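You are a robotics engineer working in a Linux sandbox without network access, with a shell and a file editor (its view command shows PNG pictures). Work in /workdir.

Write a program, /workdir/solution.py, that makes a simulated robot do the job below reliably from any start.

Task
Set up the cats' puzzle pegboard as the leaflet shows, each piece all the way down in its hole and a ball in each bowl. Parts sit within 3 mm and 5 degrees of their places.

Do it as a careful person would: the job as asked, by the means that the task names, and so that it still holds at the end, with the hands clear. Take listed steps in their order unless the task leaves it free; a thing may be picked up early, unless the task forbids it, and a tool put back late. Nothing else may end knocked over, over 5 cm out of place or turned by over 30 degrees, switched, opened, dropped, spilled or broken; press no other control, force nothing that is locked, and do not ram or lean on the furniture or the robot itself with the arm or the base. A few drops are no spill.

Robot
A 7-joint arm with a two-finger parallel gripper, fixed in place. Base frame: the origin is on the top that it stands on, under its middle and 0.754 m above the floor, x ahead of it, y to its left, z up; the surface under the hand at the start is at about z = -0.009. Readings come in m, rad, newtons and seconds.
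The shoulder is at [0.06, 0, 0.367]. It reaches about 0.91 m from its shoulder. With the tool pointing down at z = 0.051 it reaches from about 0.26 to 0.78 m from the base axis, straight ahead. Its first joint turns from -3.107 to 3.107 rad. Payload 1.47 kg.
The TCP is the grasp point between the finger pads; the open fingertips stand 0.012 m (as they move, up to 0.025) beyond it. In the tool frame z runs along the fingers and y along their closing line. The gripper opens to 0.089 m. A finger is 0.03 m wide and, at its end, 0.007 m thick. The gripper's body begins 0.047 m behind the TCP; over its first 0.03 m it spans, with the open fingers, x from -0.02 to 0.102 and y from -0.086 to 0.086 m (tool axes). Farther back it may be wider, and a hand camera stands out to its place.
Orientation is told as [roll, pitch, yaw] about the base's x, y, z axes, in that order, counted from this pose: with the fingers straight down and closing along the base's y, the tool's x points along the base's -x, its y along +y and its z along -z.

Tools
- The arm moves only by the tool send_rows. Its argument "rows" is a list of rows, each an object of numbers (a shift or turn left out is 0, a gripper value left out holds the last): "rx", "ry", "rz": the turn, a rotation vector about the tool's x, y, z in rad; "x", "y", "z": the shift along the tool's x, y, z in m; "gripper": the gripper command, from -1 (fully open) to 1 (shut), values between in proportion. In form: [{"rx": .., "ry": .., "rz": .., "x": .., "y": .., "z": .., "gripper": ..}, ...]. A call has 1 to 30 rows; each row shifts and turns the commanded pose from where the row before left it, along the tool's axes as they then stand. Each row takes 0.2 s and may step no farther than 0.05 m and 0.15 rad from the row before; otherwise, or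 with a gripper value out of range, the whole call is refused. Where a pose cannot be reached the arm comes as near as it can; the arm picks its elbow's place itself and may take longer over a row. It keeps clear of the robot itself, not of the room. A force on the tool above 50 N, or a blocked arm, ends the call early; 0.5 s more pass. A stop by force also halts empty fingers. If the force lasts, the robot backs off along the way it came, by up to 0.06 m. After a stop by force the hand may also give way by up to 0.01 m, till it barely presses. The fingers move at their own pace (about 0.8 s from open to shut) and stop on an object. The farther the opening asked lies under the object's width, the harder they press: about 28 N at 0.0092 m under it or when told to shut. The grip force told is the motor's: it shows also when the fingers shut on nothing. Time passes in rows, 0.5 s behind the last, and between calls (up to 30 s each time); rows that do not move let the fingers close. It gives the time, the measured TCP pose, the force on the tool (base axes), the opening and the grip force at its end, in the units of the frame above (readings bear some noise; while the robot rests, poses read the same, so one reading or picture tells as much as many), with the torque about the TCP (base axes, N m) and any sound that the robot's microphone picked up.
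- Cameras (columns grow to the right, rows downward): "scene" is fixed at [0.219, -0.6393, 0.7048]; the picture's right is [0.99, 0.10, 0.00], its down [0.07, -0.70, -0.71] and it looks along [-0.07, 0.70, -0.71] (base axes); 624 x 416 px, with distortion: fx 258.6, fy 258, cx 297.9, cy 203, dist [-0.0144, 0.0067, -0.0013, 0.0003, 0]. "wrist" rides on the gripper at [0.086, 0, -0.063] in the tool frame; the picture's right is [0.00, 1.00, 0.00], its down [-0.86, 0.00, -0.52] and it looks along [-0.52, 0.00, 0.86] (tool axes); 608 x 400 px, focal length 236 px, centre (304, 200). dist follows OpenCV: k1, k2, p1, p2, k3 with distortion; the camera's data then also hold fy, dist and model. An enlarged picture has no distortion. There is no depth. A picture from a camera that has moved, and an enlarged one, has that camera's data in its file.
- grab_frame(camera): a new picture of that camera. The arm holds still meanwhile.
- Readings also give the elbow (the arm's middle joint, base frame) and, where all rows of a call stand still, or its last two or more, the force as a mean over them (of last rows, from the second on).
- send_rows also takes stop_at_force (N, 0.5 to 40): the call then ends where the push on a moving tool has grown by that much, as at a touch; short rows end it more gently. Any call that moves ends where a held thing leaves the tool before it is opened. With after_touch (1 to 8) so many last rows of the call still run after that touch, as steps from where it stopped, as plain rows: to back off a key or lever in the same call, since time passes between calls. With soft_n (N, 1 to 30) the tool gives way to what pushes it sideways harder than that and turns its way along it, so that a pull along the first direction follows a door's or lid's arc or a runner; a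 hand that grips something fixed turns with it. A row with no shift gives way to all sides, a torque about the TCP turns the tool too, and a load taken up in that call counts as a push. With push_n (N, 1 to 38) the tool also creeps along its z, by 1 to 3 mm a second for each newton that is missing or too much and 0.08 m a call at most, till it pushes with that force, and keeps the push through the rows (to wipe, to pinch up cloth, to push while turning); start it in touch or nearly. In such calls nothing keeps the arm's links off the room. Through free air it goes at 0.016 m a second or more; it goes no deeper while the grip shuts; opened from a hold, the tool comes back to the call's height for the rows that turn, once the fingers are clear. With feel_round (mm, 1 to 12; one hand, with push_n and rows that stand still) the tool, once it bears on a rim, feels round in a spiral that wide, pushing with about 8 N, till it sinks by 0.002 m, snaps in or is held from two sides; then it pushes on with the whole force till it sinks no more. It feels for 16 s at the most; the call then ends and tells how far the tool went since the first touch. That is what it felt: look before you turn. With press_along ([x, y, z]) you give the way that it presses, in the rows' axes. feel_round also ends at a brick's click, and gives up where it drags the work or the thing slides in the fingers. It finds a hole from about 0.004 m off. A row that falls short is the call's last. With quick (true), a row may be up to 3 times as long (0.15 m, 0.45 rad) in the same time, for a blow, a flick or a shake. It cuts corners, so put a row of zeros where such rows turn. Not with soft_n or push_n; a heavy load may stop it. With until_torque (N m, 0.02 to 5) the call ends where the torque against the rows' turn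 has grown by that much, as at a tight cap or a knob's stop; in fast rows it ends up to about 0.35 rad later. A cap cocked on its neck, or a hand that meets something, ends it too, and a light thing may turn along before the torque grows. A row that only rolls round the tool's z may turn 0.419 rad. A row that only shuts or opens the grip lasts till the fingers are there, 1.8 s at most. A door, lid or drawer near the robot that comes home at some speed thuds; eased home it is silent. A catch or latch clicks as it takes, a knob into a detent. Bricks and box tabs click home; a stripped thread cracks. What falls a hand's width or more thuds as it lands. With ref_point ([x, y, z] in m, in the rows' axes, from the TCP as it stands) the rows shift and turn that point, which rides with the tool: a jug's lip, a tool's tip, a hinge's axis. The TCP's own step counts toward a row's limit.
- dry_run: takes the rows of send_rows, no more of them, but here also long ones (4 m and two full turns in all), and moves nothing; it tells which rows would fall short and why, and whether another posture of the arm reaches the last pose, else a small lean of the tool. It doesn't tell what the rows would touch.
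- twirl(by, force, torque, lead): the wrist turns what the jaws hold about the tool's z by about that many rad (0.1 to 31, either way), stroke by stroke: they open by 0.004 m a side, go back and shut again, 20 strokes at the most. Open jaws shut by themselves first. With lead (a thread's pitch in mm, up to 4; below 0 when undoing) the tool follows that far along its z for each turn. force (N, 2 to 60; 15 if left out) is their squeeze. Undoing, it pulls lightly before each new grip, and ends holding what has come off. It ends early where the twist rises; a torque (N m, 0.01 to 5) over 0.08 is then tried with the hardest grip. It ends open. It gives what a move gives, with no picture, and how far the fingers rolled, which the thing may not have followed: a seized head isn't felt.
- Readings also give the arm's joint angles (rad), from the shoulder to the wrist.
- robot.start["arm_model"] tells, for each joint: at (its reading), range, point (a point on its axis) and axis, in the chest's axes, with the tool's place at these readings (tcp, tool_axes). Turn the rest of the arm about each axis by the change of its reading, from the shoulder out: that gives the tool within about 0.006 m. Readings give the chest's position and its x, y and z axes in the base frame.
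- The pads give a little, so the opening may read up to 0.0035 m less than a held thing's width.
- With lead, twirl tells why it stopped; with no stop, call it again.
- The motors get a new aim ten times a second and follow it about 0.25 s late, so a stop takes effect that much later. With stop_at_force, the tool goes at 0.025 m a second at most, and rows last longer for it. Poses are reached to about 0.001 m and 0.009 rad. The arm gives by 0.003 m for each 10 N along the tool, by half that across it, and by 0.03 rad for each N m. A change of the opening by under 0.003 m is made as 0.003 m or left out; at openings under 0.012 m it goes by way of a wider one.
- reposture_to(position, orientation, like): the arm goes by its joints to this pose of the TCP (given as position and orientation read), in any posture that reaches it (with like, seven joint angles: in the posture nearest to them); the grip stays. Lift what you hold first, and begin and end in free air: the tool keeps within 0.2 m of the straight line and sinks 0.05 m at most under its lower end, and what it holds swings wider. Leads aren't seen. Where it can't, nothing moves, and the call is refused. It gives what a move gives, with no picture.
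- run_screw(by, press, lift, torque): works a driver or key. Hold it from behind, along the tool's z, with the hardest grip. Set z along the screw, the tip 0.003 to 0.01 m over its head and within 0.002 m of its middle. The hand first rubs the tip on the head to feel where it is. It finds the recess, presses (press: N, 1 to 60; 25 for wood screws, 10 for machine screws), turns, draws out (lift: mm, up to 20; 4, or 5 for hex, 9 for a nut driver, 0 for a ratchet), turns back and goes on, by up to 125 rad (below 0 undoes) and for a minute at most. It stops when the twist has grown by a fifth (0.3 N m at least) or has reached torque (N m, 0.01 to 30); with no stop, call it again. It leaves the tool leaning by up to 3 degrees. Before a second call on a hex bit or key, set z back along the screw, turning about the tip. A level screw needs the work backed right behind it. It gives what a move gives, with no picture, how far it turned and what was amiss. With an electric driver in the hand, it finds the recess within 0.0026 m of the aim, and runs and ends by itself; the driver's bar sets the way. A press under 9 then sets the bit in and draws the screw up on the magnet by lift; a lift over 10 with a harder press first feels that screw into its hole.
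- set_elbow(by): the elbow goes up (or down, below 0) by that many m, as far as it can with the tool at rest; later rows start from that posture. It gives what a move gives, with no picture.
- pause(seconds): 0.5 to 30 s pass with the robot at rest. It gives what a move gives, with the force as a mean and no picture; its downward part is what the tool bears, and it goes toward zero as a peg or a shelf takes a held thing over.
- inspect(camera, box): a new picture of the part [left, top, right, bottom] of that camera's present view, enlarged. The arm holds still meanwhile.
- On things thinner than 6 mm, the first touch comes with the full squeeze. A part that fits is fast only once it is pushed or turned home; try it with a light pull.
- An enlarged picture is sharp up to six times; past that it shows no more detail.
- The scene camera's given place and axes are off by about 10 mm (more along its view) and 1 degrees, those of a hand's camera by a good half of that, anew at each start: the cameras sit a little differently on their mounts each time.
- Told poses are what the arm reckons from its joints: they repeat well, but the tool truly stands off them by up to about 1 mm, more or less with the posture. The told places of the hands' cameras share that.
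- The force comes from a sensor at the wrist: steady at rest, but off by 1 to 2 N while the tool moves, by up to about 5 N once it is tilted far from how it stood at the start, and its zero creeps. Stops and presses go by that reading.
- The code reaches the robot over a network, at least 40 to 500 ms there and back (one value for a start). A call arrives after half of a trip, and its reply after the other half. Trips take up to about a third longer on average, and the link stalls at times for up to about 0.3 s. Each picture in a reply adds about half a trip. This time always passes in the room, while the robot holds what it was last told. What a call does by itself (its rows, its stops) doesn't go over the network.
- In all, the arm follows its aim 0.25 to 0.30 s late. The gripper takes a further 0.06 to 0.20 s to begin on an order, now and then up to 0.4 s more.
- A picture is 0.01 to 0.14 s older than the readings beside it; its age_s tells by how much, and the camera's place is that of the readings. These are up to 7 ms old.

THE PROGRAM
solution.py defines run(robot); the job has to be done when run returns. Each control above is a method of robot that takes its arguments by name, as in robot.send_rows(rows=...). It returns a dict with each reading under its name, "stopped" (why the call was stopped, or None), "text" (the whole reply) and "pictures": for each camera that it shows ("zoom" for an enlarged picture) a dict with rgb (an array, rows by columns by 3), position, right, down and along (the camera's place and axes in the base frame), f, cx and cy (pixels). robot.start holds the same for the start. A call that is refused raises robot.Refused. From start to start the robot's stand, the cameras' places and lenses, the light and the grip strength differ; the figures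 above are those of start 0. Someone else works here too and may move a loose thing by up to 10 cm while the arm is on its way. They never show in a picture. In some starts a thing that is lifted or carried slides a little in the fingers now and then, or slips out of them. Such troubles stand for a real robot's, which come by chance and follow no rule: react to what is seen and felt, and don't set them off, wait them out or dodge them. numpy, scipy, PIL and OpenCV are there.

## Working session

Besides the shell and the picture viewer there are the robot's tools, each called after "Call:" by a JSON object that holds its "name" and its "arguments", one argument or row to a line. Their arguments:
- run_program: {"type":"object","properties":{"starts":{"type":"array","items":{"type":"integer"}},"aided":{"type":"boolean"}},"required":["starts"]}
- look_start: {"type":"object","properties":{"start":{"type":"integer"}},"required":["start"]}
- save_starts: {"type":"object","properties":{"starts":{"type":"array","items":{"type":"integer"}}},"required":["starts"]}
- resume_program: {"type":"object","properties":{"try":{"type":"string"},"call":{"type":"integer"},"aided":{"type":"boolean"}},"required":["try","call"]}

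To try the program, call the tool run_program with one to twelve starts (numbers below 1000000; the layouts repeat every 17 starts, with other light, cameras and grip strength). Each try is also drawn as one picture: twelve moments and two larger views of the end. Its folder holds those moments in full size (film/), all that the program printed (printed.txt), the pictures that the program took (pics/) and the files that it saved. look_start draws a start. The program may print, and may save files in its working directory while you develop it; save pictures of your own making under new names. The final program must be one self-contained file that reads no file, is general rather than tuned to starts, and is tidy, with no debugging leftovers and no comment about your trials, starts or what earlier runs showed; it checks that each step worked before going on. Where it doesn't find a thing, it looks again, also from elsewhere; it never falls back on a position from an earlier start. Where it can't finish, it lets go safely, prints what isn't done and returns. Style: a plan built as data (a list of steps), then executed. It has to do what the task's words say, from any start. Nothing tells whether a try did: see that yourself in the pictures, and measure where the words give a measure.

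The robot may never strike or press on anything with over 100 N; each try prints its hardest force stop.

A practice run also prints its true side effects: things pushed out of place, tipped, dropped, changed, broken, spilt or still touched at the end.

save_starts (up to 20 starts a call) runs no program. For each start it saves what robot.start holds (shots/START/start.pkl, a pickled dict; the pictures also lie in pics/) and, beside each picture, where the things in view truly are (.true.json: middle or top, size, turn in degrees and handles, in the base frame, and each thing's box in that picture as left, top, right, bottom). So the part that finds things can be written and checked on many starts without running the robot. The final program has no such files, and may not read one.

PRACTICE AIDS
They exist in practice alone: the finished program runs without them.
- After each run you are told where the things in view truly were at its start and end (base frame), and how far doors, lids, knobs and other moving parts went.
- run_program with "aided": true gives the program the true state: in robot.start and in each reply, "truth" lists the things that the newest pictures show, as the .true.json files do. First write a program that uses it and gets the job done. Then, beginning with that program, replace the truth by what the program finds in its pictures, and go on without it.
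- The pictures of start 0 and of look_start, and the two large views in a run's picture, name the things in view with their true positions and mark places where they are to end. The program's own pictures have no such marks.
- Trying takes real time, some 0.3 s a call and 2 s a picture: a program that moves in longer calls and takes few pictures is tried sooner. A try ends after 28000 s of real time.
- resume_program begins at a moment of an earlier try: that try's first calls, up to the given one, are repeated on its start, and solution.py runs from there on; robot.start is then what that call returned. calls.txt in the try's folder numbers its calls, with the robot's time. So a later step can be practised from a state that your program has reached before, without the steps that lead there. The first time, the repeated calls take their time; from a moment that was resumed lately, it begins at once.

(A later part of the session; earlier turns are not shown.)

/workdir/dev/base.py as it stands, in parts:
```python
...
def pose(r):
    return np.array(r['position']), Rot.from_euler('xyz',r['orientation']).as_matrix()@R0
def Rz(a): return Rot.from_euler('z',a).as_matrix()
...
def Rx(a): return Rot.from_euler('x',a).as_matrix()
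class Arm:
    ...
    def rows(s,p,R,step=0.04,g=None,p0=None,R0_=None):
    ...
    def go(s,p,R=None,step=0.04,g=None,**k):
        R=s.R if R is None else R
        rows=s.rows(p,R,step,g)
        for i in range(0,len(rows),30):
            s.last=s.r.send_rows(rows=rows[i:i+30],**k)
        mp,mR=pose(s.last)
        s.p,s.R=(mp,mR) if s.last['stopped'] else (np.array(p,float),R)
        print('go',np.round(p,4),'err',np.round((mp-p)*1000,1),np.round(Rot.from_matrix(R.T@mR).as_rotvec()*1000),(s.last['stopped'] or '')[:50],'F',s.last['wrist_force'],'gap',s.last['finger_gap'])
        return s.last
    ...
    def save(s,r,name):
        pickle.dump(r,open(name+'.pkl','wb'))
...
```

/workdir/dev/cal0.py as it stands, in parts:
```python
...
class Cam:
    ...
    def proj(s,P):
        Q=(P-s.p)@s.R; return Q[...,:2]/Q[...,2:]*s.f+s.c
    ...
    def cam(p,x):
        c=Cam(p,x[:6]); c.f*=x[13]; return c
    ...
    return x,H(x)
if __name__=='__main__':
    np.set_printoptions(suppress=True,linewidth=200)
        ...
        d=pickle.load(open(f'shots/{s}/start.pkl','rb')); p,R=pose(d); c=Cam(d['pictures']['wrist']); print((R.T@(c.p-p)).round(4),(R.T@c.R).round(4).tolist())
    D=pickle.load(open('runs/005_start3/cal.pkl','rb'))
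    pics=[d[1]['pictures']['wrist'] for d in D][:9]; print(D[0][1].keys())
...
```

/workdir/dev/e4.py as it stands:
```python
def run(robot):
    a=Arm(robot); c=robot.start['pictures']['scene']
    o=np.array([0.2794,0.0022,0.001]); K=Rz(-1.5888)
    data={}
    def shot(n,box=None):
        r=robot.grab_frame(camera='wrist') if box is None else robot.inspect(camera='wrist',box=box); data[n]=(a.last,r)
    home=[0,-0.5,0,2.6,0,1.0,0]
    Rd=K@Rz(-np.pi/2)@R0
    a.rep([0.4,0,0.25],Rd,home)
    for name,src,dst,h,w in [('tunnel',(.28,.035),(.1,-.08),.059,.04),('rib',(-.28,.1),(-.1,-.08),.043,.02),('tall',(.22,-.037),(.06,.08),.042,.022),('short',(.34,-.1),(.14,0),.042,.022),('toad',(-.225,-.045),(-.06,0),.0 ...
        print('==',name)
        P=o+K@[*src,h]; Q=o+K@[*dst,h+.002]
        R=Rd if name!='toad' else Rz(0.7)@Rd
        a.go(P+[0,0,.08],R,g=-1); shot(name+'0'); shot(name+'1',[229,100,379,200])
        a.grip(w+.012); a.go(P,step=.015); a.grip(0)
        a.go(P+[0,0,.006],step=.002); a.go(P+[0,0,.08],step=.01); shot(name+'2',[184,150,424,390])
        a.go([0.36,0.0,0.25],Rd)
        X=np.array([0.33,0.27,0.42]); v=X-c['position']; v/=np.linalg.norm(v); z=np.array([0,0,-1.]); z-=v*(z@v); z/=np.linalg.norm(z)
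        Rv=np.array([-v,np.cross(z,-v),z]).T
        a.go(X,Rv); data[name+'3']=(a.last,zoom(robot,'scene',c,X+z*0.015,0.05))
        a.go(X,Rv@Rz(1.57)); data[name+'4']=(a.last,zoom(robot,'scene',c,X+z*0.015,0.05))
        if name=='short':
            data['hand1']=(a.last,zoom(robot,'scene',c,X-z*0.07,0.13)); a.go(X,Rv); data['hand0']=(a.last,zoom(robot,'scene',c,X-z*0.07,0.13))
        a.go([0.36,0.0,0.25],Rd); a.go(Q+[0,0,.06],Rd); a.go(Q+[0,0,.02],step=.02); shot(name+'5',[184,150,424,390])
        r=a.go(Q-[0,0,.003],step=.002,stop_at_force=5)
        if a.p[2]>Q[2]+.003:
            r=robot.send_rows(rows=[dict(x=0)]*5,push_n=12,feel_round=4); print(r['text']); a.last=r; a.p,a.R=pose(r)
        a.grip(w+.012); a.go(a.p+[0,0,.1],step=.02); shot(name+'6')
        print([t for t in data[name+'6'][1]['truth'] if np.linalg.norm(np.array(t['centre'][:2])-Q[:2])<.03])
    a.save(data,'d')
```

```bash
cd /workdir; sed -n 9,75p runs/006_start3/printed.txt | cut -c1-170 | grep -n -B3 -A3 -E "stopped|7[0-9]\.[0-9]\]" | head -40
```

```text
3-go [0.36 0.   0.25] err [-0.8 -0.4  0.9] [ 0.  0. -5.]  F [-1.0, 0.3, -0.2] gap 0.0
4-go [ 0.1976 -0.0963  0.122 ] err [12.6  7.3 10.6] [ 2.  2. -7.]  F [-0.5, 0.5, -0.2] gap 0.0
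5-go [ 0.1976 -0.0963  0.082 ] err [12.4  6.8 50.5] [-2. -2. -5.]  F [-0.2, 0.0, -0.5] gap 0.0
6:go [ 0.1976 -0.0963  0.059 ] err [12.5  6.8 73.5] [-2. -2. -5.]  F [-0.2, 0.2, -0.4] gap 0.0
7-grip 0.052000000000000005 0.0524 0.1 [0.2101, -0.0895, 0.1325] [0.1, 0.3, -0.3] [-0.05, 0.02, 0.0]
8:go [ 0.1976 -0.0963  0.159 ] err [12.4  7.2 74.1] [-3. -0.  1.]  F [-0.4, 0.5, -0.6] gap 0.0524
9-[]
10-== rib
11:go [0.3844 0.2804 0.124 ] err [11.9  6.9 72.8] [-5. -3.  3.]  F [-0.5, 0.0, -0.4] gap 0.0887
12-grip 0.032 0.0317 0.0 [0.3965, 0.2869, 0.1966] [-0.3, 0.2, -0.6] [-0.04, -0.04, 0.0]
13-go [0.3844 0.2804 0.044 ] err [12.7  6.3 73. ] [-2. -2.  2.]  F [-0.1, 0.2, 0.0] gap 0.0317
14-grip 0 0.0 22.7 [0.3968, 0.2866, 0.1172] [0.0, 0.3, -0.6] [-0.05, -0.01, 0.01]
15:go [0.3844 0.2804 0.05  ] err [12.1  6.4 73.3] [-2. -2.  2.]  F [-0.5, 0.1, -0.4] gap 0.0
16:go [0.3844 0.2804 0.124 ] err [12.1  6.4 73.7] [-2. -0.  2.]  F [-0.2, 0.1, -0.7] gap 0.0
17:go [0.36 0.   0.25] err [12.4  6.8 74.6] [2. 0. 2.]  F [-0.3, 0.0, -0.1] gap 0.0
18:go [0.33 0.27 0.42] err [12.9  6.8 74.3] [ 5.  0. -4.]  F [0.6, 3.4, -0.8] gap 0.0
19:go [0.33 0.27 0.42] err [13.1  6.3 73.8] [-2. -1. -0.]  F [0.6, 2.9, -1.5] gap 0.0
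20:go [0.36 0.   0.25] err [12.5  5.8 74.1] [ 1. -5.  2.]  F [-0.7, -0.1, -0.5] gap 0.0
21:go [0.2012 0.1036 0.106 ] err [12.4  5.9 74.3] [ 0. -3.  2.]  F [-0.2, -0.5, -0.2] gap 0.0
22-go [0.2012 0.1036 0.066 ] err [11.9  5.8 75. ] [-3. -3.  2.]  F [-0.7, 0.1, -0.1] gap 0.0
23:go [0.2012 0.1036 0.043 ] err [12.1  5.6 74.8] [-3. -2.  2.]  F [-0.5, -0.1, -0.2] gap 0.0
24-grip 0.032 0.032 0.0 [0.2134, 0.1093, 0.1179] [-0.5, -0.1, -0.4] [0.02, -0.08, 0.0]
25-go [0.2012 0.1036 0.143 ] err [11.8  5.7 75. ] [-2. -0.  1.]  F [-0.4, 0.1, 0.1] gap 0.032
26-[]
27-== tall
28:go [ 0.2384 -0.2171  0.123 ] err [12.8  5.6 75.2] [ 2. -2. -0.]  F [-0.3, 0.3, -0.3] gap 0.0884
29-grip 0.034 0.0344 0.1 [0.2512, -0.2111, 0.1983] [0.0, 0.1, -0.3] [-0.02, 0.0, 0.0]
30:go [ 0.2384 -0.2171  0.043 ] err [12.4  5.1 75.9] [ 2. -2. -0.]  F [-0.4, 0.2, -0.3] gap 0.0344
31-grip 0 0.0 20.5 [0.2508, -0.212, 0.1191] [-0.4, 0.0, 0.0] [0.0, -0.07, 0.01]
32:go [ 0.2384 -0.2171  0.049 ] err [12.5  5.2 76.3] [-0. -2. -0.]  F [-0.2, -0.5, -0.4] gap 0.0
33-go [ 0.2384 -0.2171  0.123 ] err [12.7  5.6 76. ] [0. 0. 2.]  F [-0.6, 0.4, -0.3] gap 0.0
34:go [0.36 0.   0.25] err [12.5  5.2 74.6] [ 0.  0. -0.]  F [-0.6, 0.4, -0.5] gap 0.0
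35:go [0.33 0.27 0.42] err [12.9  5.3 73.9] [ 3. -6. -1.]  F [0.0, 3.2, -0.8] gap 0.0
36-go [0.33 0.27 0.42] err [12.8  6.4 74. ] [-3. -7.  1.]  F [0.2, 2.7, -0.7] gap 0.0
37:go [0.36 0.   0.25] err [12.9  6.3 75.5] [-2. -5.  2.]  F [-0.4, 0.4, -0.4] gap 0.0
38:go [ 0.3583 -0.0592  0.105 ] err [12.1  5.9 75.4] [-0. -9. -1.]  F [-0.6, -0.2, 0.0] gap 0.0
39:go [ 0.3583 -0.0592  0.065 ] err [12.4  5.7 75.4] [-2. -7.  1.]  F [-0.7, 0.4, 0.0] gap 0.0
40-go [ 0.3583 -0.0592  0.042 ] err [12.4  5.9 76. ] [-2. -5.  1.]  F [-0.4, 0.3, 0.0] gap 0.0
41-grip 0.034 0.034 0.0 [0.3706, -0.0533, 0.118] [-0.6, 0.3, -0.1] [-0.05, -0.09, 0.01]
42:go [ 0.3583 -0.0592  0.142 ] err [11.7  6.  75.9] [-2. -5.  1.]  F [-0.4, 0.3, -0.4] gap 0.034
```

```bash
cd /workdir; python3 - <<'E'
s=open('dev/base.py').read()
s=s.replace("        s.p,s.R=(mp,mR) if s.last['stopped'] else","        extra=[l for l in s.last['text'].split('\\n') if l.split(':')[0] not in KNOWN]\n        if extra: print('   >>',extra)\n        s.p,s.R=(mp,mR) if s.last['stopped'] or np.linalg.norm(mp-p)>.005 else").replace("(s.last['stopped'] or '')[:50],","")
s+="KNOWN={'time_s','position','orientation','wrist_force','wrist_torque','finger_gap','finger_force','joint angles','elbow',\"joints allow a turn about the tool's z of\",'chest position','chest axes','mean force'}\n"
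open('dev/base.py','w').write(s)
s=open('dev/e4.py').read()
s=s.replace("(.1,-.08)","(.1,.08)").replace("(-.1,-.08)","(-.1,.08)").replace("(.06,.08),.042","(.14,.0),.042").replace("(.14,0),.042","(.02,.04),.042").replace("(-.06,0),.06","(-.06,0),.06").replace("(-.14,.08),.05","(-.14,0),.05")
s=s.replace("R=Rd if name!='toad' else Rz(0.7)@Rd","R=Rz(dict(toad=.7,tunnel=-np.pi/2,rib=np.pi/2).get(name,0))@Rd")
s=s.replace("a.go(Q+[0,0,.06],Rd)","a.go(Q+[0,0,.06],R)")
s=s.replace("feel_round=4); print(r['text'])","feel_round=4); print(r['position'],[l for l in r['text'].split('\\n') if l.split(':')[0] not in KNOWN])")
s=s.replace("    for name,src","""    for p,R in [([.1976,-.0963,.059],Rd),([.195,0,.045],Rz(1.57)@Rd),([.195,0,.045],Rx(.5)@Rz(1.57)@Rd),([.9,0,.045],Rd),([.4,0,.045],Rd),([.142,-.135,.045],Rz(-1)@Rd)]:
        r=robot.dry_run(rows=a.rows(p,R)); print(r)
    for name,src""")
s=s.replace("    a.save(data,'d')","    a.save(data,'d'); print(' '*3000)")
open('dev/e4.py','w').write(s)
E
cat dev/base.py dev/e4.py > solution.py
```

```text
(no output)
```

Call:
{"name": "run_program", "arguments": {
  "starts": [3],
  "aided": true
}}

```text
start 3: the program ran to its end; ended at 305 s after 145 calls; force stops 0; side effects: none; picture: runs/007_start3/film.png
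truly, at the start (base frame, m): wavy rib middle [0.383, 0.281, 0.021], turned -91.0 degrees; wavy rib middle [0.376, -0.279, 0.021], turned -91.0 degrees; short cone middle [0.177, -0.216, 0.023], turned -91.0 degrees; short cone middle [0.176, -0.276, 0.023], turned -91.0 degrees; short cone middle [0.175, -0.336, 0.023], turned -91.0 degrees; paw bowl middle [0.312, 0.23, 0.024], turned -91.0 degrees; paw bowl middle [0.268, 0.307, 0.024], turned -91.0 degrees; paw bowl middle [0.314, 0.382, 0.024], turned -91.0 degrees; arched tunnel middle [0.311, -0.278, 0.031], turned -91.0 degrees; tall cone middle [0.24, -0.217, 0.035], turned -91.0 degrees; tall cone middle [0.239, -0.277, 0.035], turned -91.0 degrees; tall cone middle [0.238, -0.337, 0.035], turned -91.0 degrees; toadstool peg middle [0.237, 0.228, 0.031], turned -91.0 degrees; rattle ball middle [0.178, 0.259, 0.017], turned -91.0 degrees; rattle ball middle [0.179, 0.321, 0.017], turned -91.0 degrees; rattle ball middle [0.179, 0.383, 0.017], turned -91.0 degrees
truly, at the end (base frame, m): wavy rib middle [0.362, 0.1, 0.037], turned -104.0 degrees; short cone middle [0.319, -0.018, 0.027], turned -90.0 degrees; paw bowl middle [0.281, 0.142, 0.028], turned -91.0 degrees; paw bowl middle [0.268, 0.307, 0.024], turned -91.0 degrees; paw bowl middle [0.314, 0.382, 0.024], turned -91.0 degrees; arched tunnel middle [0.358, -0.099, 0.035], turned -90.0 degrees; toadstool peg middle [0.28, 0.063, 0.035], turned -86.0 degrees; rattle ball middle [0.178, 0.259, 0.017], turned -91.0 degrees; rattle ball middle [0.179, 0.321, 0.017], turned -91.0 degrees; rattle ball middle [0.179, 0.383, 0.017], turned -91.0 degrees; puzzle pegboard middle [0.273, 0.002, 0.009], turned -91.0 degrees; puzzle work board middle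 [0.319, 0.002, 0.002], turned -91.0 degrees; puzzle leaflet middle [0.597, -0.002, 0.125], turned -91.0 degrees
```

```bash
cd /workdir; grep -v -E "^go \[0.3[36] 0.(27|  ) " runs/007_start3/printed.txt | cut -c1-420 | sed -e 's/  */ /g' | grep -v "^go.* 0\.1[0-9 ]*\] err"; python3 - <<'E'
import pickle,cv2,numpy as np
d=pickle.load(open('runs/007_start3/d.pkl','rb'))
def im(k): 
    p=d[k][1]['pictures']; return cv2.resize(list(p.values())[0]['rgb'][...,::-1],(468,312),interpolation=cv2.INTER_AREA)
N=['tunnel','rib','tall','short','toad','bowl']
cv2.imwrite('tmp/m.png',np.vstack([np.hstack([im(n+s) for s in '1234']) for n in N[:3]]))
cv2.imwrite('tmp/m2.png',np.vstack([np.hstack([im(n+s) for s in '1234']) for n in N[3:]]))
print([t for t in d['bowl6'][1]['truth'] if 'puzzle' in t['name']])
E
```

```text
{'stopped': None, 'text': 'every row is in reach', 'every row is in reach': '', 'truth': [{'name': 'wavy rib', 'centre': [0.383, 0.281, 0.021], 'size': [0.1, 0.02, 0.04], 'yaw': -91.0, 'tilt': 0, 'foot_top_z': [0.001, 0.041]}, {'name': 'wavy rib', 'centre': [0.376, -0.279, 0.021], 'size': [0.1, 0.02, 0.04], 'yaw': -91.0, 'tilt': 0, 'foot_top_z': [0.001, 0.041]}, {'name': 'short cone', 'centre': [0.177, -0.216, 0.023]
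{'stopped': None, 'text': "would fall short: row 11, 12 (row 11: the arm would meet the robot's body; short by 0.021 m and 0.122 rad; no clear posture reaches the last pose from here; it does with the tool turned by [0.017, 0.524, 0.0] rad about the base axes)", 'would fall short': "row 11, 12 (row 11: the arm would meet the robot's body; short by 0.021 m and 0.122 rad; no clear posture reaches the last pose from her
{'stopped': None, 'text': "would fall short: row 11, 12 (row 11: the arm would meet the robot's body; short by 0.024 m and 0.14 rad; no clear posture reaches the last pose from here; it does with the tool turned by [0.017, 0.454, 0.244] rad about the base axes)", 'would fall short': "row 11, 12 (row 11: the arm would meet the robot's body; short by 0.024 m and 0.14 rad; no clear posture reaches the last pose from her
{'stopped': None, 'text': 'would fall short: row 11, 12, 13, 14 (row 11: the arm is stretched; short by 0.009 m and 0.0 rad; no clear posture reaches the last pose from here)', 'would fall short': 'row 11, 12, 13, 14 (row 11: the arm is stretched; short by 0.009 m and 0.0 rad; no clear posture reaches the last pose from here)', 'truth': [{'name': 'wavy rib', 'centre': [0.383, 0.281, 0.021], 'size': [0.1, 0.02, 0.04],
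{'stopped': None, 'text': 'every row is in reach', 'every row is in reach': '', 'truth': [{'name': 'wavy rib', 'centre': [0.383, 0.281, 0.021], 'size': [0.1, 0.02, 0.04], 'yaw': -91.0, 'tilt': 0, 'foot_top_z': [0.001, 0.041]}, {'name': 'wavy rib', 'centre': [0.376, -0.279, 0.021], 'size': [0.1, 0.02, 0.04], 'yaw': -91.0, 'tilt': 0, 'foot_top_z': [0.001, 0.041]}, {'name': 'short cone', 'centre': [0.177, -0.216, 0.023]
{'stopped': None, 'text': "would fall short: row 9 (row 9: the arm would meet the robot's body; short by 0.022 m and 0.07 rad; no clear posture reaches the last pose from here; it does with the tool turned by [0.227, 0.14, 0.0] rad about the base axes)", 'would fall short': "row 9 (row 9: the arm would meet the robot's body; short by 0.022 m and 0.07 rad; no clear posture reaches the last pose from here; it does with
== tunnel
grip 0.052000000000000005 0.052 0.0 [0.3094, -0.2786, 0.1398] [0.1, 0.1, -0.1] [0.0, 0.02, 0.0]
go [ 0.3094 -0.2784 0.06 ] err [-0.4 0.3 -0.5] [-3. -0. 5.] F [-0.3, -0.2, -0.2] gap 0.052
grip 0 0.0396 27.5 [0.3094, -0.2786, 0.0596] [-0.3, -0.2, 0.2] [0.04, -0.04, 0.0]
go [ 0.3094 -0.2784 0.066 ] err [0. 0.1 0.3] [-2. -0. 3.] F [-0.7, 0.2, -0.3] gap 0.0396
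go [ 0.3576 -0.0992 0.082 ] err [-0.5 -0.7 0.4] [ 0. 2. -0.] F [-0.1, -0.1, -0.6] gap 0.0396
 >> ["stopped in row 11: the force on the tool changed by as much as was asked; the commanded pose now lies on the row's line, as far along as the tool got"]
go [ 0.3576 -0.0992 0.059 ] err [-0.6 0. 5.3] [ 0. 2. -0.] F [-0.4, 0.3, -0.3] gap 0.0396
grip 0.052000000000000005 0.052 0.1 [0.3569, -0.0992, 0.0642] [-0.6, 0.3, 0.0] [-0.04, -0.08, 0.0]
[{'name': 'arched tunnel', 'centre': [0.358, -0.099, 0.035], 'size': [0.092, 0.04, 0.06], 'yaw': -91.0, 'tilt': 0, 'foot_top_z': [0.005, 0.065]}]
== rib
grip 0.032 0.0324 0.0 [0.384, 0.2806, 0.1245] [-0.4, -0.2, -0.1] [0.02, -0.06, 0.01]
go [0.3844 0.2804 0.044 ] err [ 0.2 -0.3 1.1] [2. 6. 1.] F [-0.2, 0.0, -0.5] gap 0.0324
grip 0 0.0193 28.0 [0.3833, 0.2801, 0.0451] [-2.9, 0.4, -0.4] [-0.02, -0.02, 0.38]
go [0.3844 0.2804 0.05 ] err [-1.2 -0.4 0. ] [ 5. 5. -15.] F [-3.2, 0.6, -4.1] gap 0.0193
go [0.3612 0.1007 0.066 ] err [-0.3 -0.5 1.4] [ 2. -2. 1.] F [0.6, -0.3, -0.8] gap 0.0157
 >> ["stopped in row 5: the force on the tool changed by as much as was asked; the commanded pose now lies on the row's line, as far along as the tool got"]
go [0.3612 0.1007 0.043 ] err [-0.3 -0.6 18.7] [ 2. -4. -1.] F [-0.6, 0.1, 1.0] gap 0.0157
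[0.3619, 0.1002, 0.0609] ['the tool went since the first touch: [0.001, 0.0, -0.0007]']
grip 0.032 0.0317 0.0 [0.3619, 0.1002, 0.0609] [-0.7, 0.2, -0.2] [-0.04, -0.1, 0.0]
[{'name': 'wavy rib', 'centre': [0.362, 0.1, 0.037], 'size': [0.1, 0.02, 0.04], 'yaw': -104.0, 'tilt': 0, 'foot_top_z': [0.017, 0.057]}]
== tall
grip 0.034 0.0337 0.1 [0.2419, -0.2198, 0.1216] [-0.6, 0.4, -0.3] [-0.06, -0.1, 0.01]
go [ 0.2384 -0.2171 0.043 ] err [ 3.1 -2.5 -1. ] [ -0. -5. -19.] F [-0.7, 0.0, -0.2] gap 0.0337
grip 0 0.022 27.6 [0.2409, -0.2179, 0.0414] [-0.1, 3.1, -0.3] [0.05, -0.09, 0.0]
go [ 0.2384 -0.2171 0.049 ] err [ 2.5 -1. -2.2] [ 7. -7. -18.] F [0.7, 4.9, -1.5] gap 0.022
go [ 0.2769 -0.1378 0.065 ] err [ 0.4 -3.5 -1.7] [ -0. -10. -22.] F [-0.1, 0.0, -0.5] gap 0.022
 >> ["stopped in row 5: the force on the tool changed by as much as was asked; the commanded pose now lies on the row's line, as far along as the tool got"]
go [ 0.2769 -0.1378 0.042 ] err [ 1. -3. 16.] [ 2. -10. -20.] F [-0.7, 0.0, 1.1] gap 0.022
[0.2861, -0.1363, 0.05] ['the tool went since the first touch: [0.0081, 0.0046, -0.0077]', 'stopped in row 5: it sank and bears again, or is held from two sides; the commanded pose is now the measured one']
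grip 0.034 0.0337 0.0 [0.2862, -0.1363, 0.05] [-0.5, 0.1, -0.1] [-0.02, -0.07, 0.01]
[{'name': 'tall cone', 'centre': [0.303, -0.139, 0.028], 'size': [0.022, 0.022, 0.068], 'yaw': -93.0, 'tilt': 96, 'foot_top_z': [0.012, 0.043]}]
== short
grip 0.034 0.034 0.1 [0.1732, -0.3361, 0.1232] [-0.3, 0.5, -0.4] [-0.07, -0.05, 0.01]
go [ 0.1733 -0.3359 0.043 ] err [0.5 0.1 0.6] [-3. 0. -2.] F [-0.3, 0.1, -0.3] gap 0.034
grip 0 0.022 28.1 [0.1736, -0.3358, 0.0435] [-0.4, -0.2, 0.1] [0.03, -0.05, 0.01]
go [ 0.1733 -0.3359 0.049 ] err [0.5 0.2 0.6] [-3. 0. -2.] F [-0.2, 0.2, -0.5] gap 0.022
go [ 0.319 -0.0185 0.065 ] err [-1. 0.3 -0.8] [-4. 0. -7.] F [-0.9, -0.1, -0.2] gap 0.022
 >> ["stopped in row 11: the force on the tool changed by as much as was asked; the commanded pose now lies on the row's line, as far along as the tool got"]
go [ 0.319 -0.0185 0.042 ] err [-0.6 0.5 5.9] [-5. -2. -5.] F [-0.4, 0.3, -0.3] gap 0.022
grip 0.034 0.0337 0.1 [0.3185, -0.018, 0.0479] [-0.4, 0.2, -0.1] [-0.04, -0.06, 0.01]
[{'name': 'short cone', 'centre': [0.319, -0.018, 0.027], 'size': [0.022, 0.022, 0.044], 'yaw': -90.0, 'tilt': 0, 'foot_top_z': [0.005, 0.049]}]
== toad
grip 0.052000000000000005 0.0517 0.0 [0.2379, 0.2273, 0.1412] [-0.8, 0.0, -0.3] [0.0, -0.12, 0.01]
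go [0.2385 0.228 0.061 ] err [ 0.5 -0.3 -0.2] [-3. 5. 5.] F [-0.4, 0.2, 0.0] gap 0.0517
grip 0 0.0396 27.8 [0.2389, 0.2277, 0.0613] [-0.4, 0.1, -0.1] [-0.02, -0.05, 0.0]
go [0.2385 0.228 0.067 ] err [ 0.5 -0.2 0. ] [-3. 5. 5.] F [-0.6, 0.1, -0.7] gap 0.0396
go [0.2805 0.0622 0.083 ] err [ 0.1 -1.7 0.8] [-0. 2. 3.] F [-0.7, 0.0, -0.6] gap 0.0396
 >> ["stopped in row 6: the force on the tool changed by as much as was asked; the commanded pose now lies on the row's line, as far along as the tool got"]
go [0.2805 0.0622 0.06 ] err [ 0.3 -0.3 16.7] [-0. 3. 1.] F [0.2, 0.2, -0.5] gap 0.0396
[0.2804, 0.063, 0.0573] ['the tool went since the first touch: [-0.001, 0.0012, -0.0196]', 'stopped in row 5: it sank and bears again, or is held from two sides; the commanded pose is now the measured one']
grip 0.052000000000000005 0.0517 0.0 [0.2804, 0.063, 0.0573] [-0.3, 0.3, -0.7] [-0.04, -0.05, 0.01]
[{'name': 'toadstool peg', 'centre': [0.28, 0.063, 0.035], 'size': [0.04, 0.04, 0.06], 'yaw': -86.0, 'tilt': 0, 'foot_top_z': [0.005, 0.065]}]
== bowl
grip 0.066 0.0655 0.1 [0.3134, 0.2306, 0.1306] [-0.5, -0.4, -0.5] [0.05, -0.08, 0.01]
go [0.3135 0.2296 0.051 ] err [-0.1 -0.2 -0.6] [-5. 2. -0.] F [-0.3, -0.2, -0.3] gap 0.0655
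grip 0 0.054 27.9 [0.3132, 0.2303, 0.0507] [-0.4, -0.1, -0.2] [0.03, -0.06, 0.01]
go [0.3135 0.2296 0.057 ] err [-0.3 0.6 -0.4] [-5. 2. -0.] F [-0.4, -0.4, -0.8] gap 0.054
go [0.2819 0.1422 0.073 ] err [-0.8 0.7 0.5] [-3. 0. -2.] F [-0.5, 0.0, -0.4] gap 0.054
 >> ["stopped in row 12: the force on the tool changed by as much as was asked; the commanded pose now lies on the row's line, as far along as the tool got"]
go [0.2819 0.1422 0.05 ] err [0.3 0.2 5.1] [-3. 0. -0.] F [-0.6, -0.2, -0.8] gap 0.054
grip 0.066 0.0661 0.1 [0.2815, 0.1422, 0.0549] [-0.4, 0.5, -0.3] [-0.07, -0.08, 0.01]
[{'name': 'paw bowl', 'centre': [0.281, 0.142, 0.028], 'size': [0.054, 0.054, 0.046], 'yaw': -91.0, 'tilt': 0, 'foot_top_z': [0.005, 0.051]}]
 
[]
```

View /workdir/tmp/m.png

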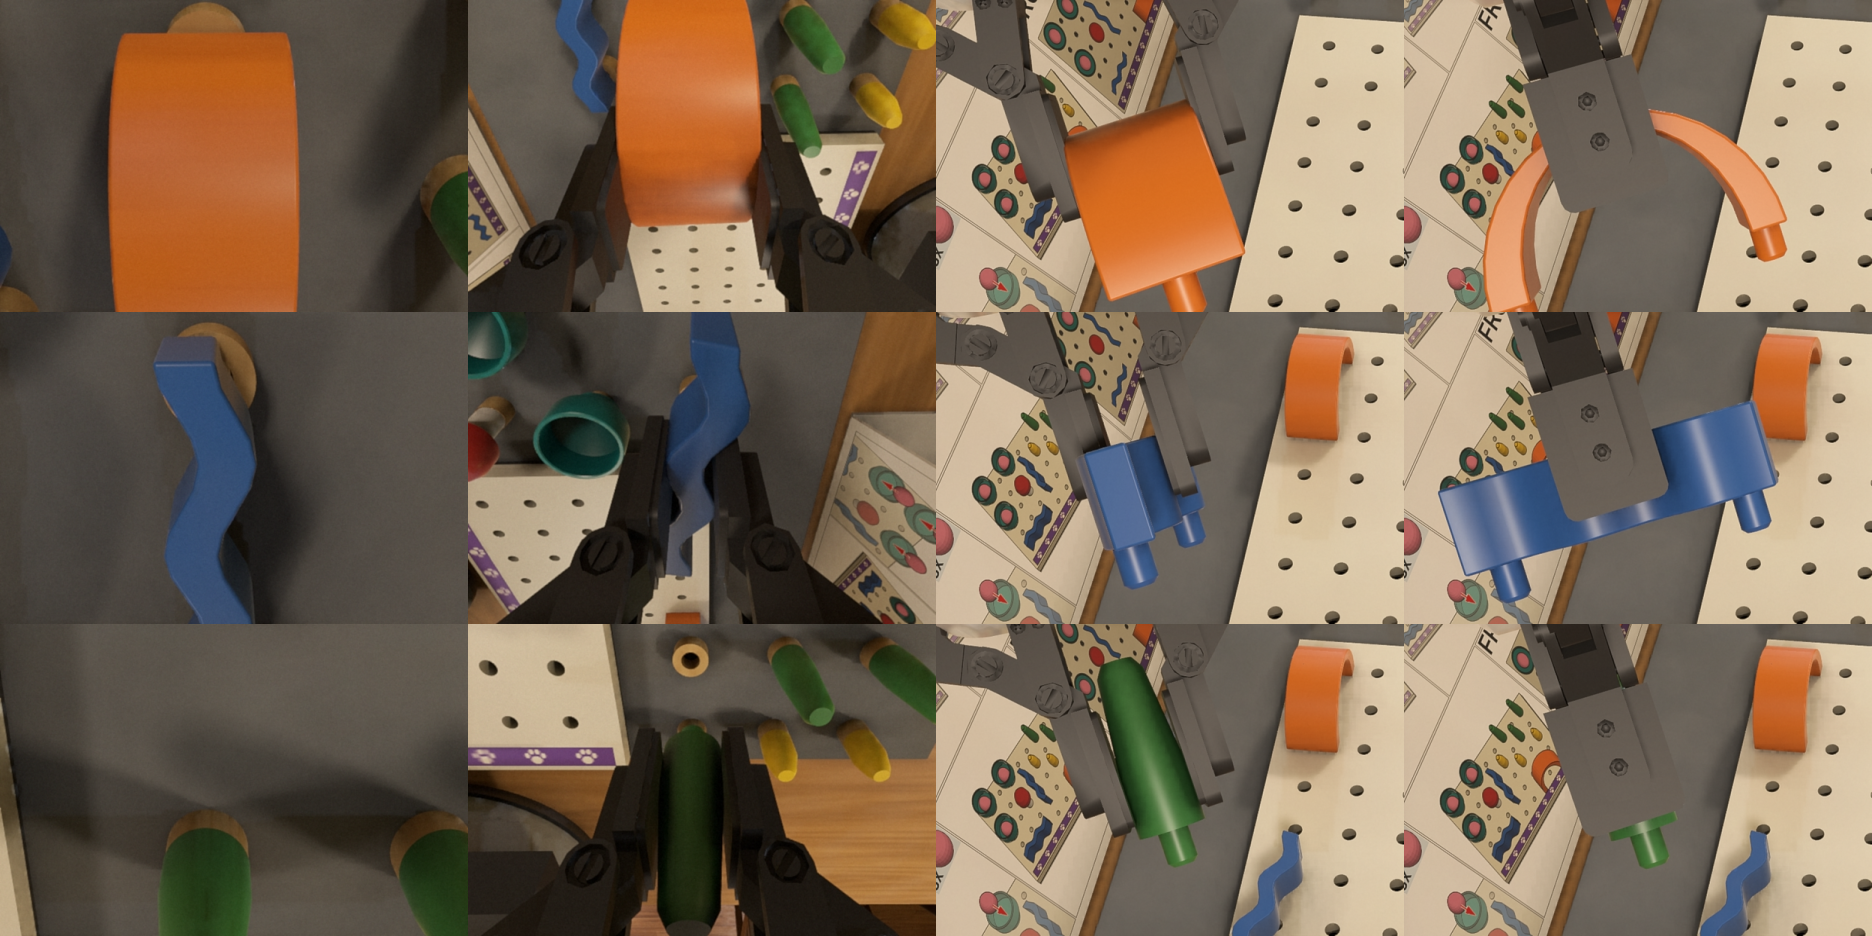

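View /workdir/tmp/m2.png

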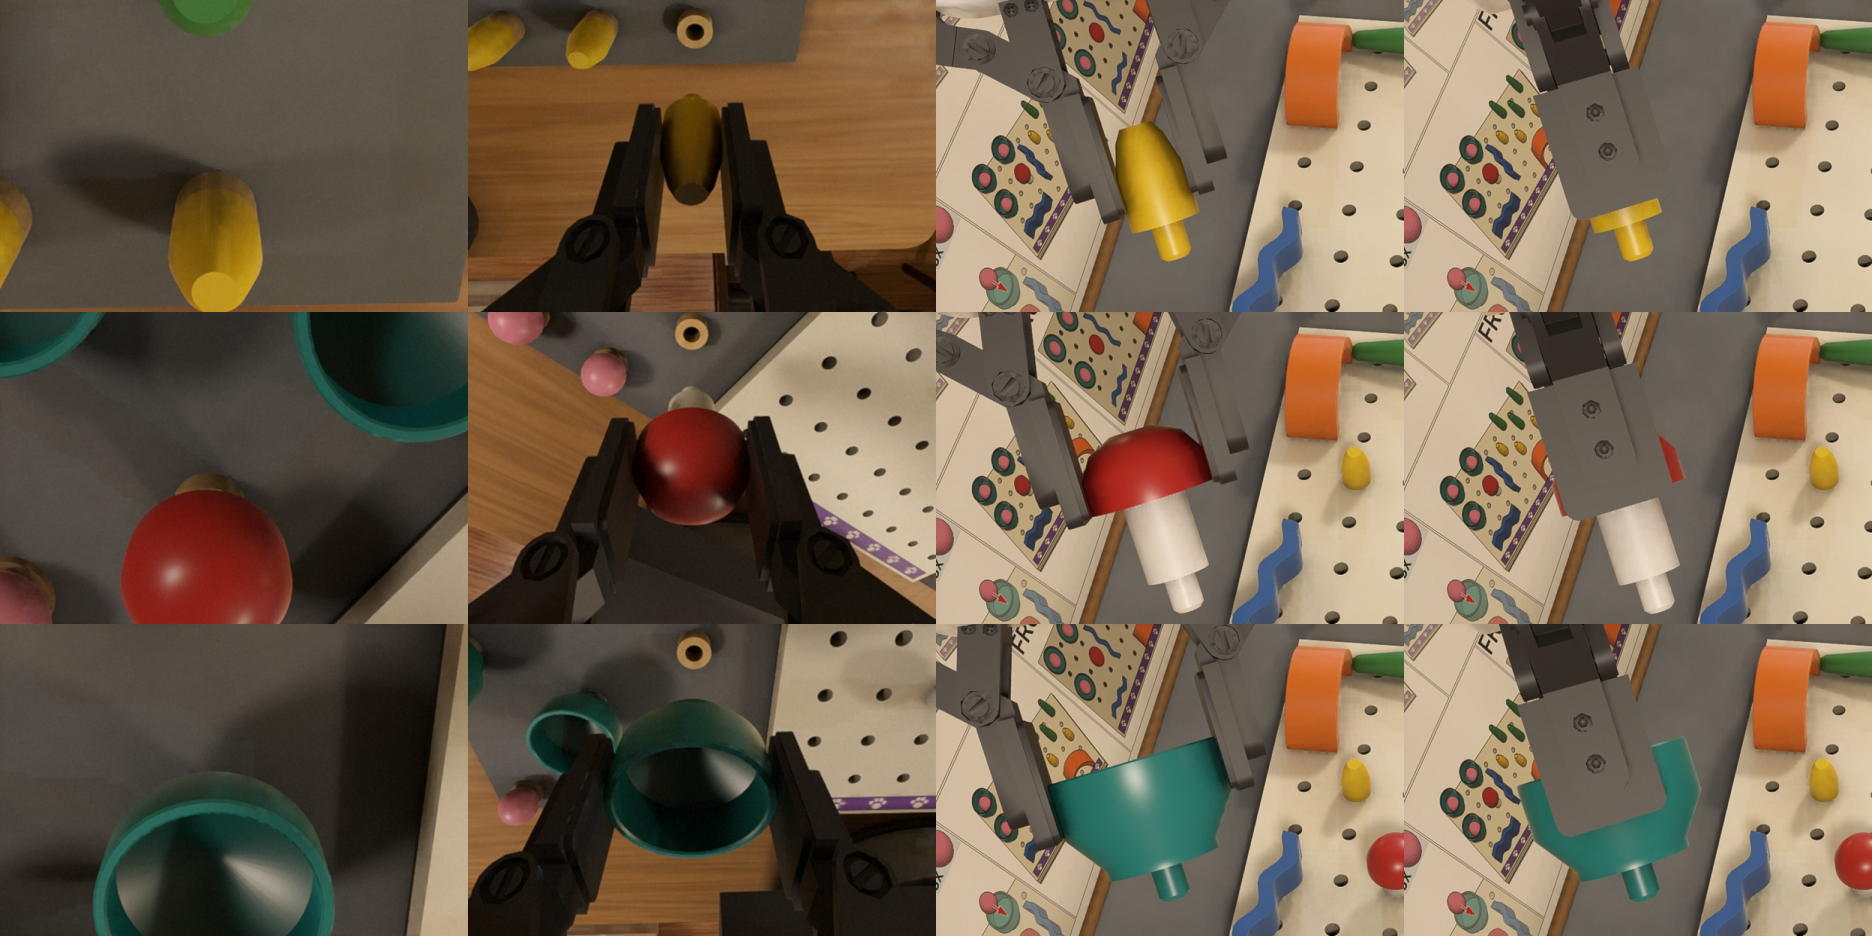

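```bash
cd /workdir; cat > tmp/meas.py <<'E'
import sys; sys.path.insert(0,'dev')
from cal0 import *
fix=np.array([0.0049,0.0044,0.009,0.0024,0.0066,0.0142])
D=pickle.load(open('runs/005_start3/cal.pkl','rb'))
pics=[d[1]['pictures']['wrist'] for d in D]
def plane(pic,cam,O,U,V,ur,vr,s,grid=0.02):
    u=np.arange(*ur,s);v=np.arange(*vr,s)
    P=O+u[None,:,None]*U+v[:,None,None]*V
    uv=cam.proj(P).astype(np.float32); im=cv2.remap(pic['rgb'][...,::-1].copy(),uv[...,0],uv[...,1],cv2.INTER_CUBIC)
    im=(255*(im/255.)**0.6).astype(np.uint8); o=im.copy()
    for g in np.arange(-1,1,grid):
        if ur[0]<=g<ur[1]: x=int(round((g-ur[0])/s)); cv2.line(o,(x,0),(x,9999),(255,255,0),1); cv2.putText(im,str(int(round(g*1000))),(x+1,10),0,0.35,(0,0,255),1)
        if vr[0]<=g<vr[1]: y=int(round((g-vr[0])/s)); cv2.line(o,(0,y),(9999,y),(255,255,0),1); cv2.putText(im,str(int(round(g*1000))),(0,y-1),0,0.35,(0,0,255),1)
    return cv2.addWeighted(im,.75,o,.25,0)
if __name__=='__main__':
    I=np.eye(3)
    a=plane(pics[3],Cam(pics[3],fix),np.array([0,0,.1]),I[0],I[1],(0,.2),(-.15,.15),0.0005)
    b=plane(pics[5],Cam(pics[5],fix),np.array([0,0,.1]),I[0],I[1],(0,.2),(-.15,.15),0.0005)
    c=plane(pics[0],Cam(pics[0],fix),np.array([0.14,0,0]),I[2],I[1],(0,.12),(-.15,.15),0.0005)
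    d=pickle.load(open('runs/007_start3/d.pkl','rb')); L=[a,b,c]
    for k,ax in (('hand0',1),('hand1',0)):
        p,R=pose(d[k][0]); pic=d[k][1]['pictures']['zoom']
        L.append(plane(pic,Cam(pic),p,R[:,ax],R[:,2],(-.1,.1) if ax else (-.1,.13),(-.25,.05),0.0005))
    cv2.imwrite('tmp/m.png',np.hstack(L))
E
python3 tmp/meas.py
```

```text
(no output)
```

View /workdir/tmp/m.png

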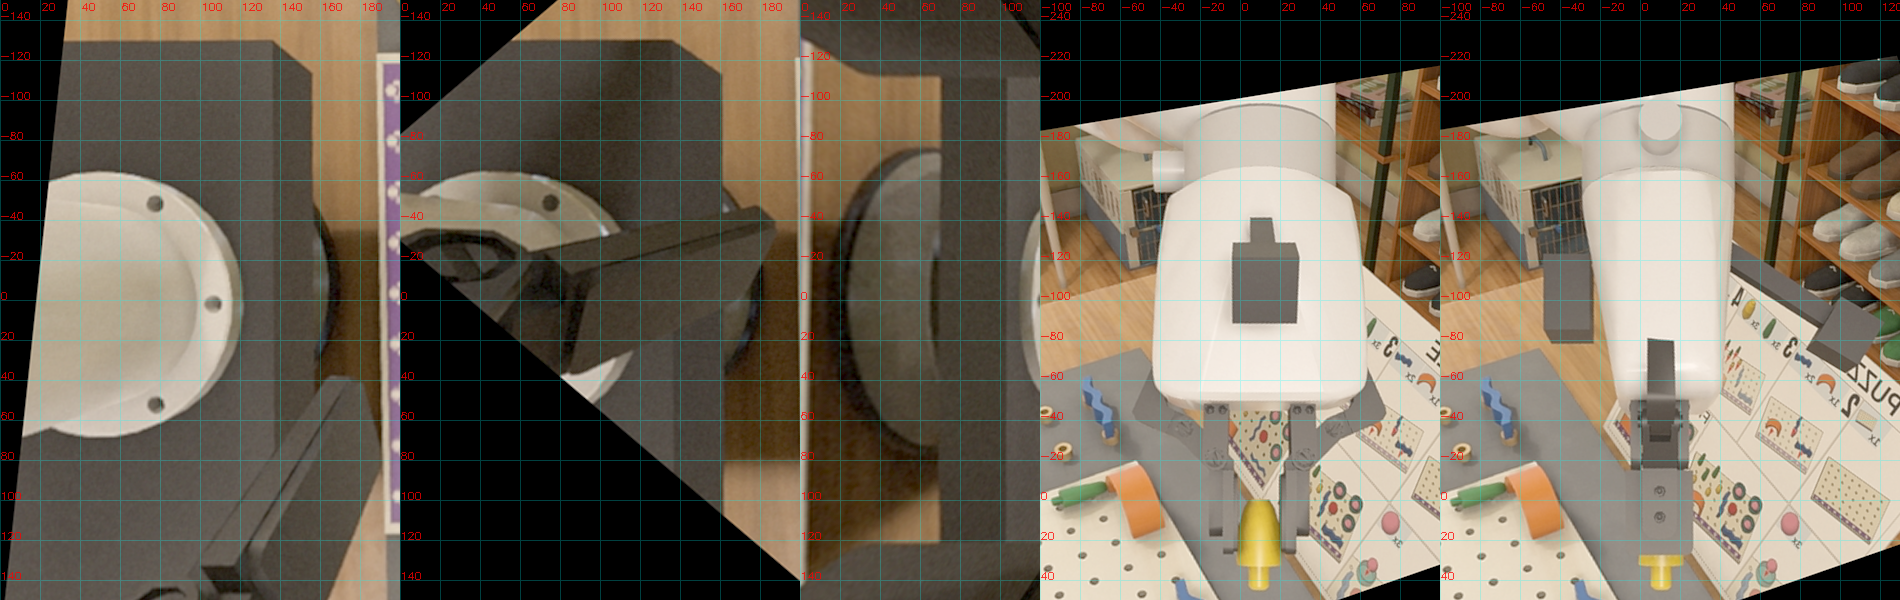

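```bash
cd /workdir; cat > tmp/meas2.py <<'E'
import sys; sys.path.insert(0,'dev')
from meas import *
d=pickle.load(open('runs/007_start3/d.pkl','rb')); L=[]
for k,ax,w in (('tall3',1,.02),('short3',1,.02),('toad3',1,.025),('bowl3',1,.03),('tunnel4',0,.05)):
    p,R=pose(d[k][0]); pic=d[k][1]['pictures']['zoom']
    L.append(plane(pic,Cam(pic),p+R[:,ax]*0.0095,R[:,ax],R[:,2],(-w,w),(-.03,.07),0.00016,0.005))
cv2.imwrite('tmp/m.png',np.hstack(L))
pic=d['rib1'][1]['pictures']['zoom']; K=Rz(-1.5888); o=np.array([0.2794,0.0022,0.001])
a=plane(pic,Cam(pic,fix),o+K@[-.28,.1,.04],K[:,0],-K[:,1],(-.06,.06),(-.015,.015),0.000129,0.005)
pic=d['rib0'][1]['pictures']['wrist']
b=plane(pic,Cam(pic,fix),o+K@[-.28,.1,.04],K[:,0],-K[:,1],(-.06,.06),(-.015,.015),0.000129,0.005)
A=np.hstack(L);B=np.hstack([a,b]); w=min(A.shape[1],B.shape[1])
cv2.imwrite('tmp/m.png',np.vstack([A[:,:w],B[:,:w]]))
E
python3 tmp/meas2.py
```

```text
(no output)
```

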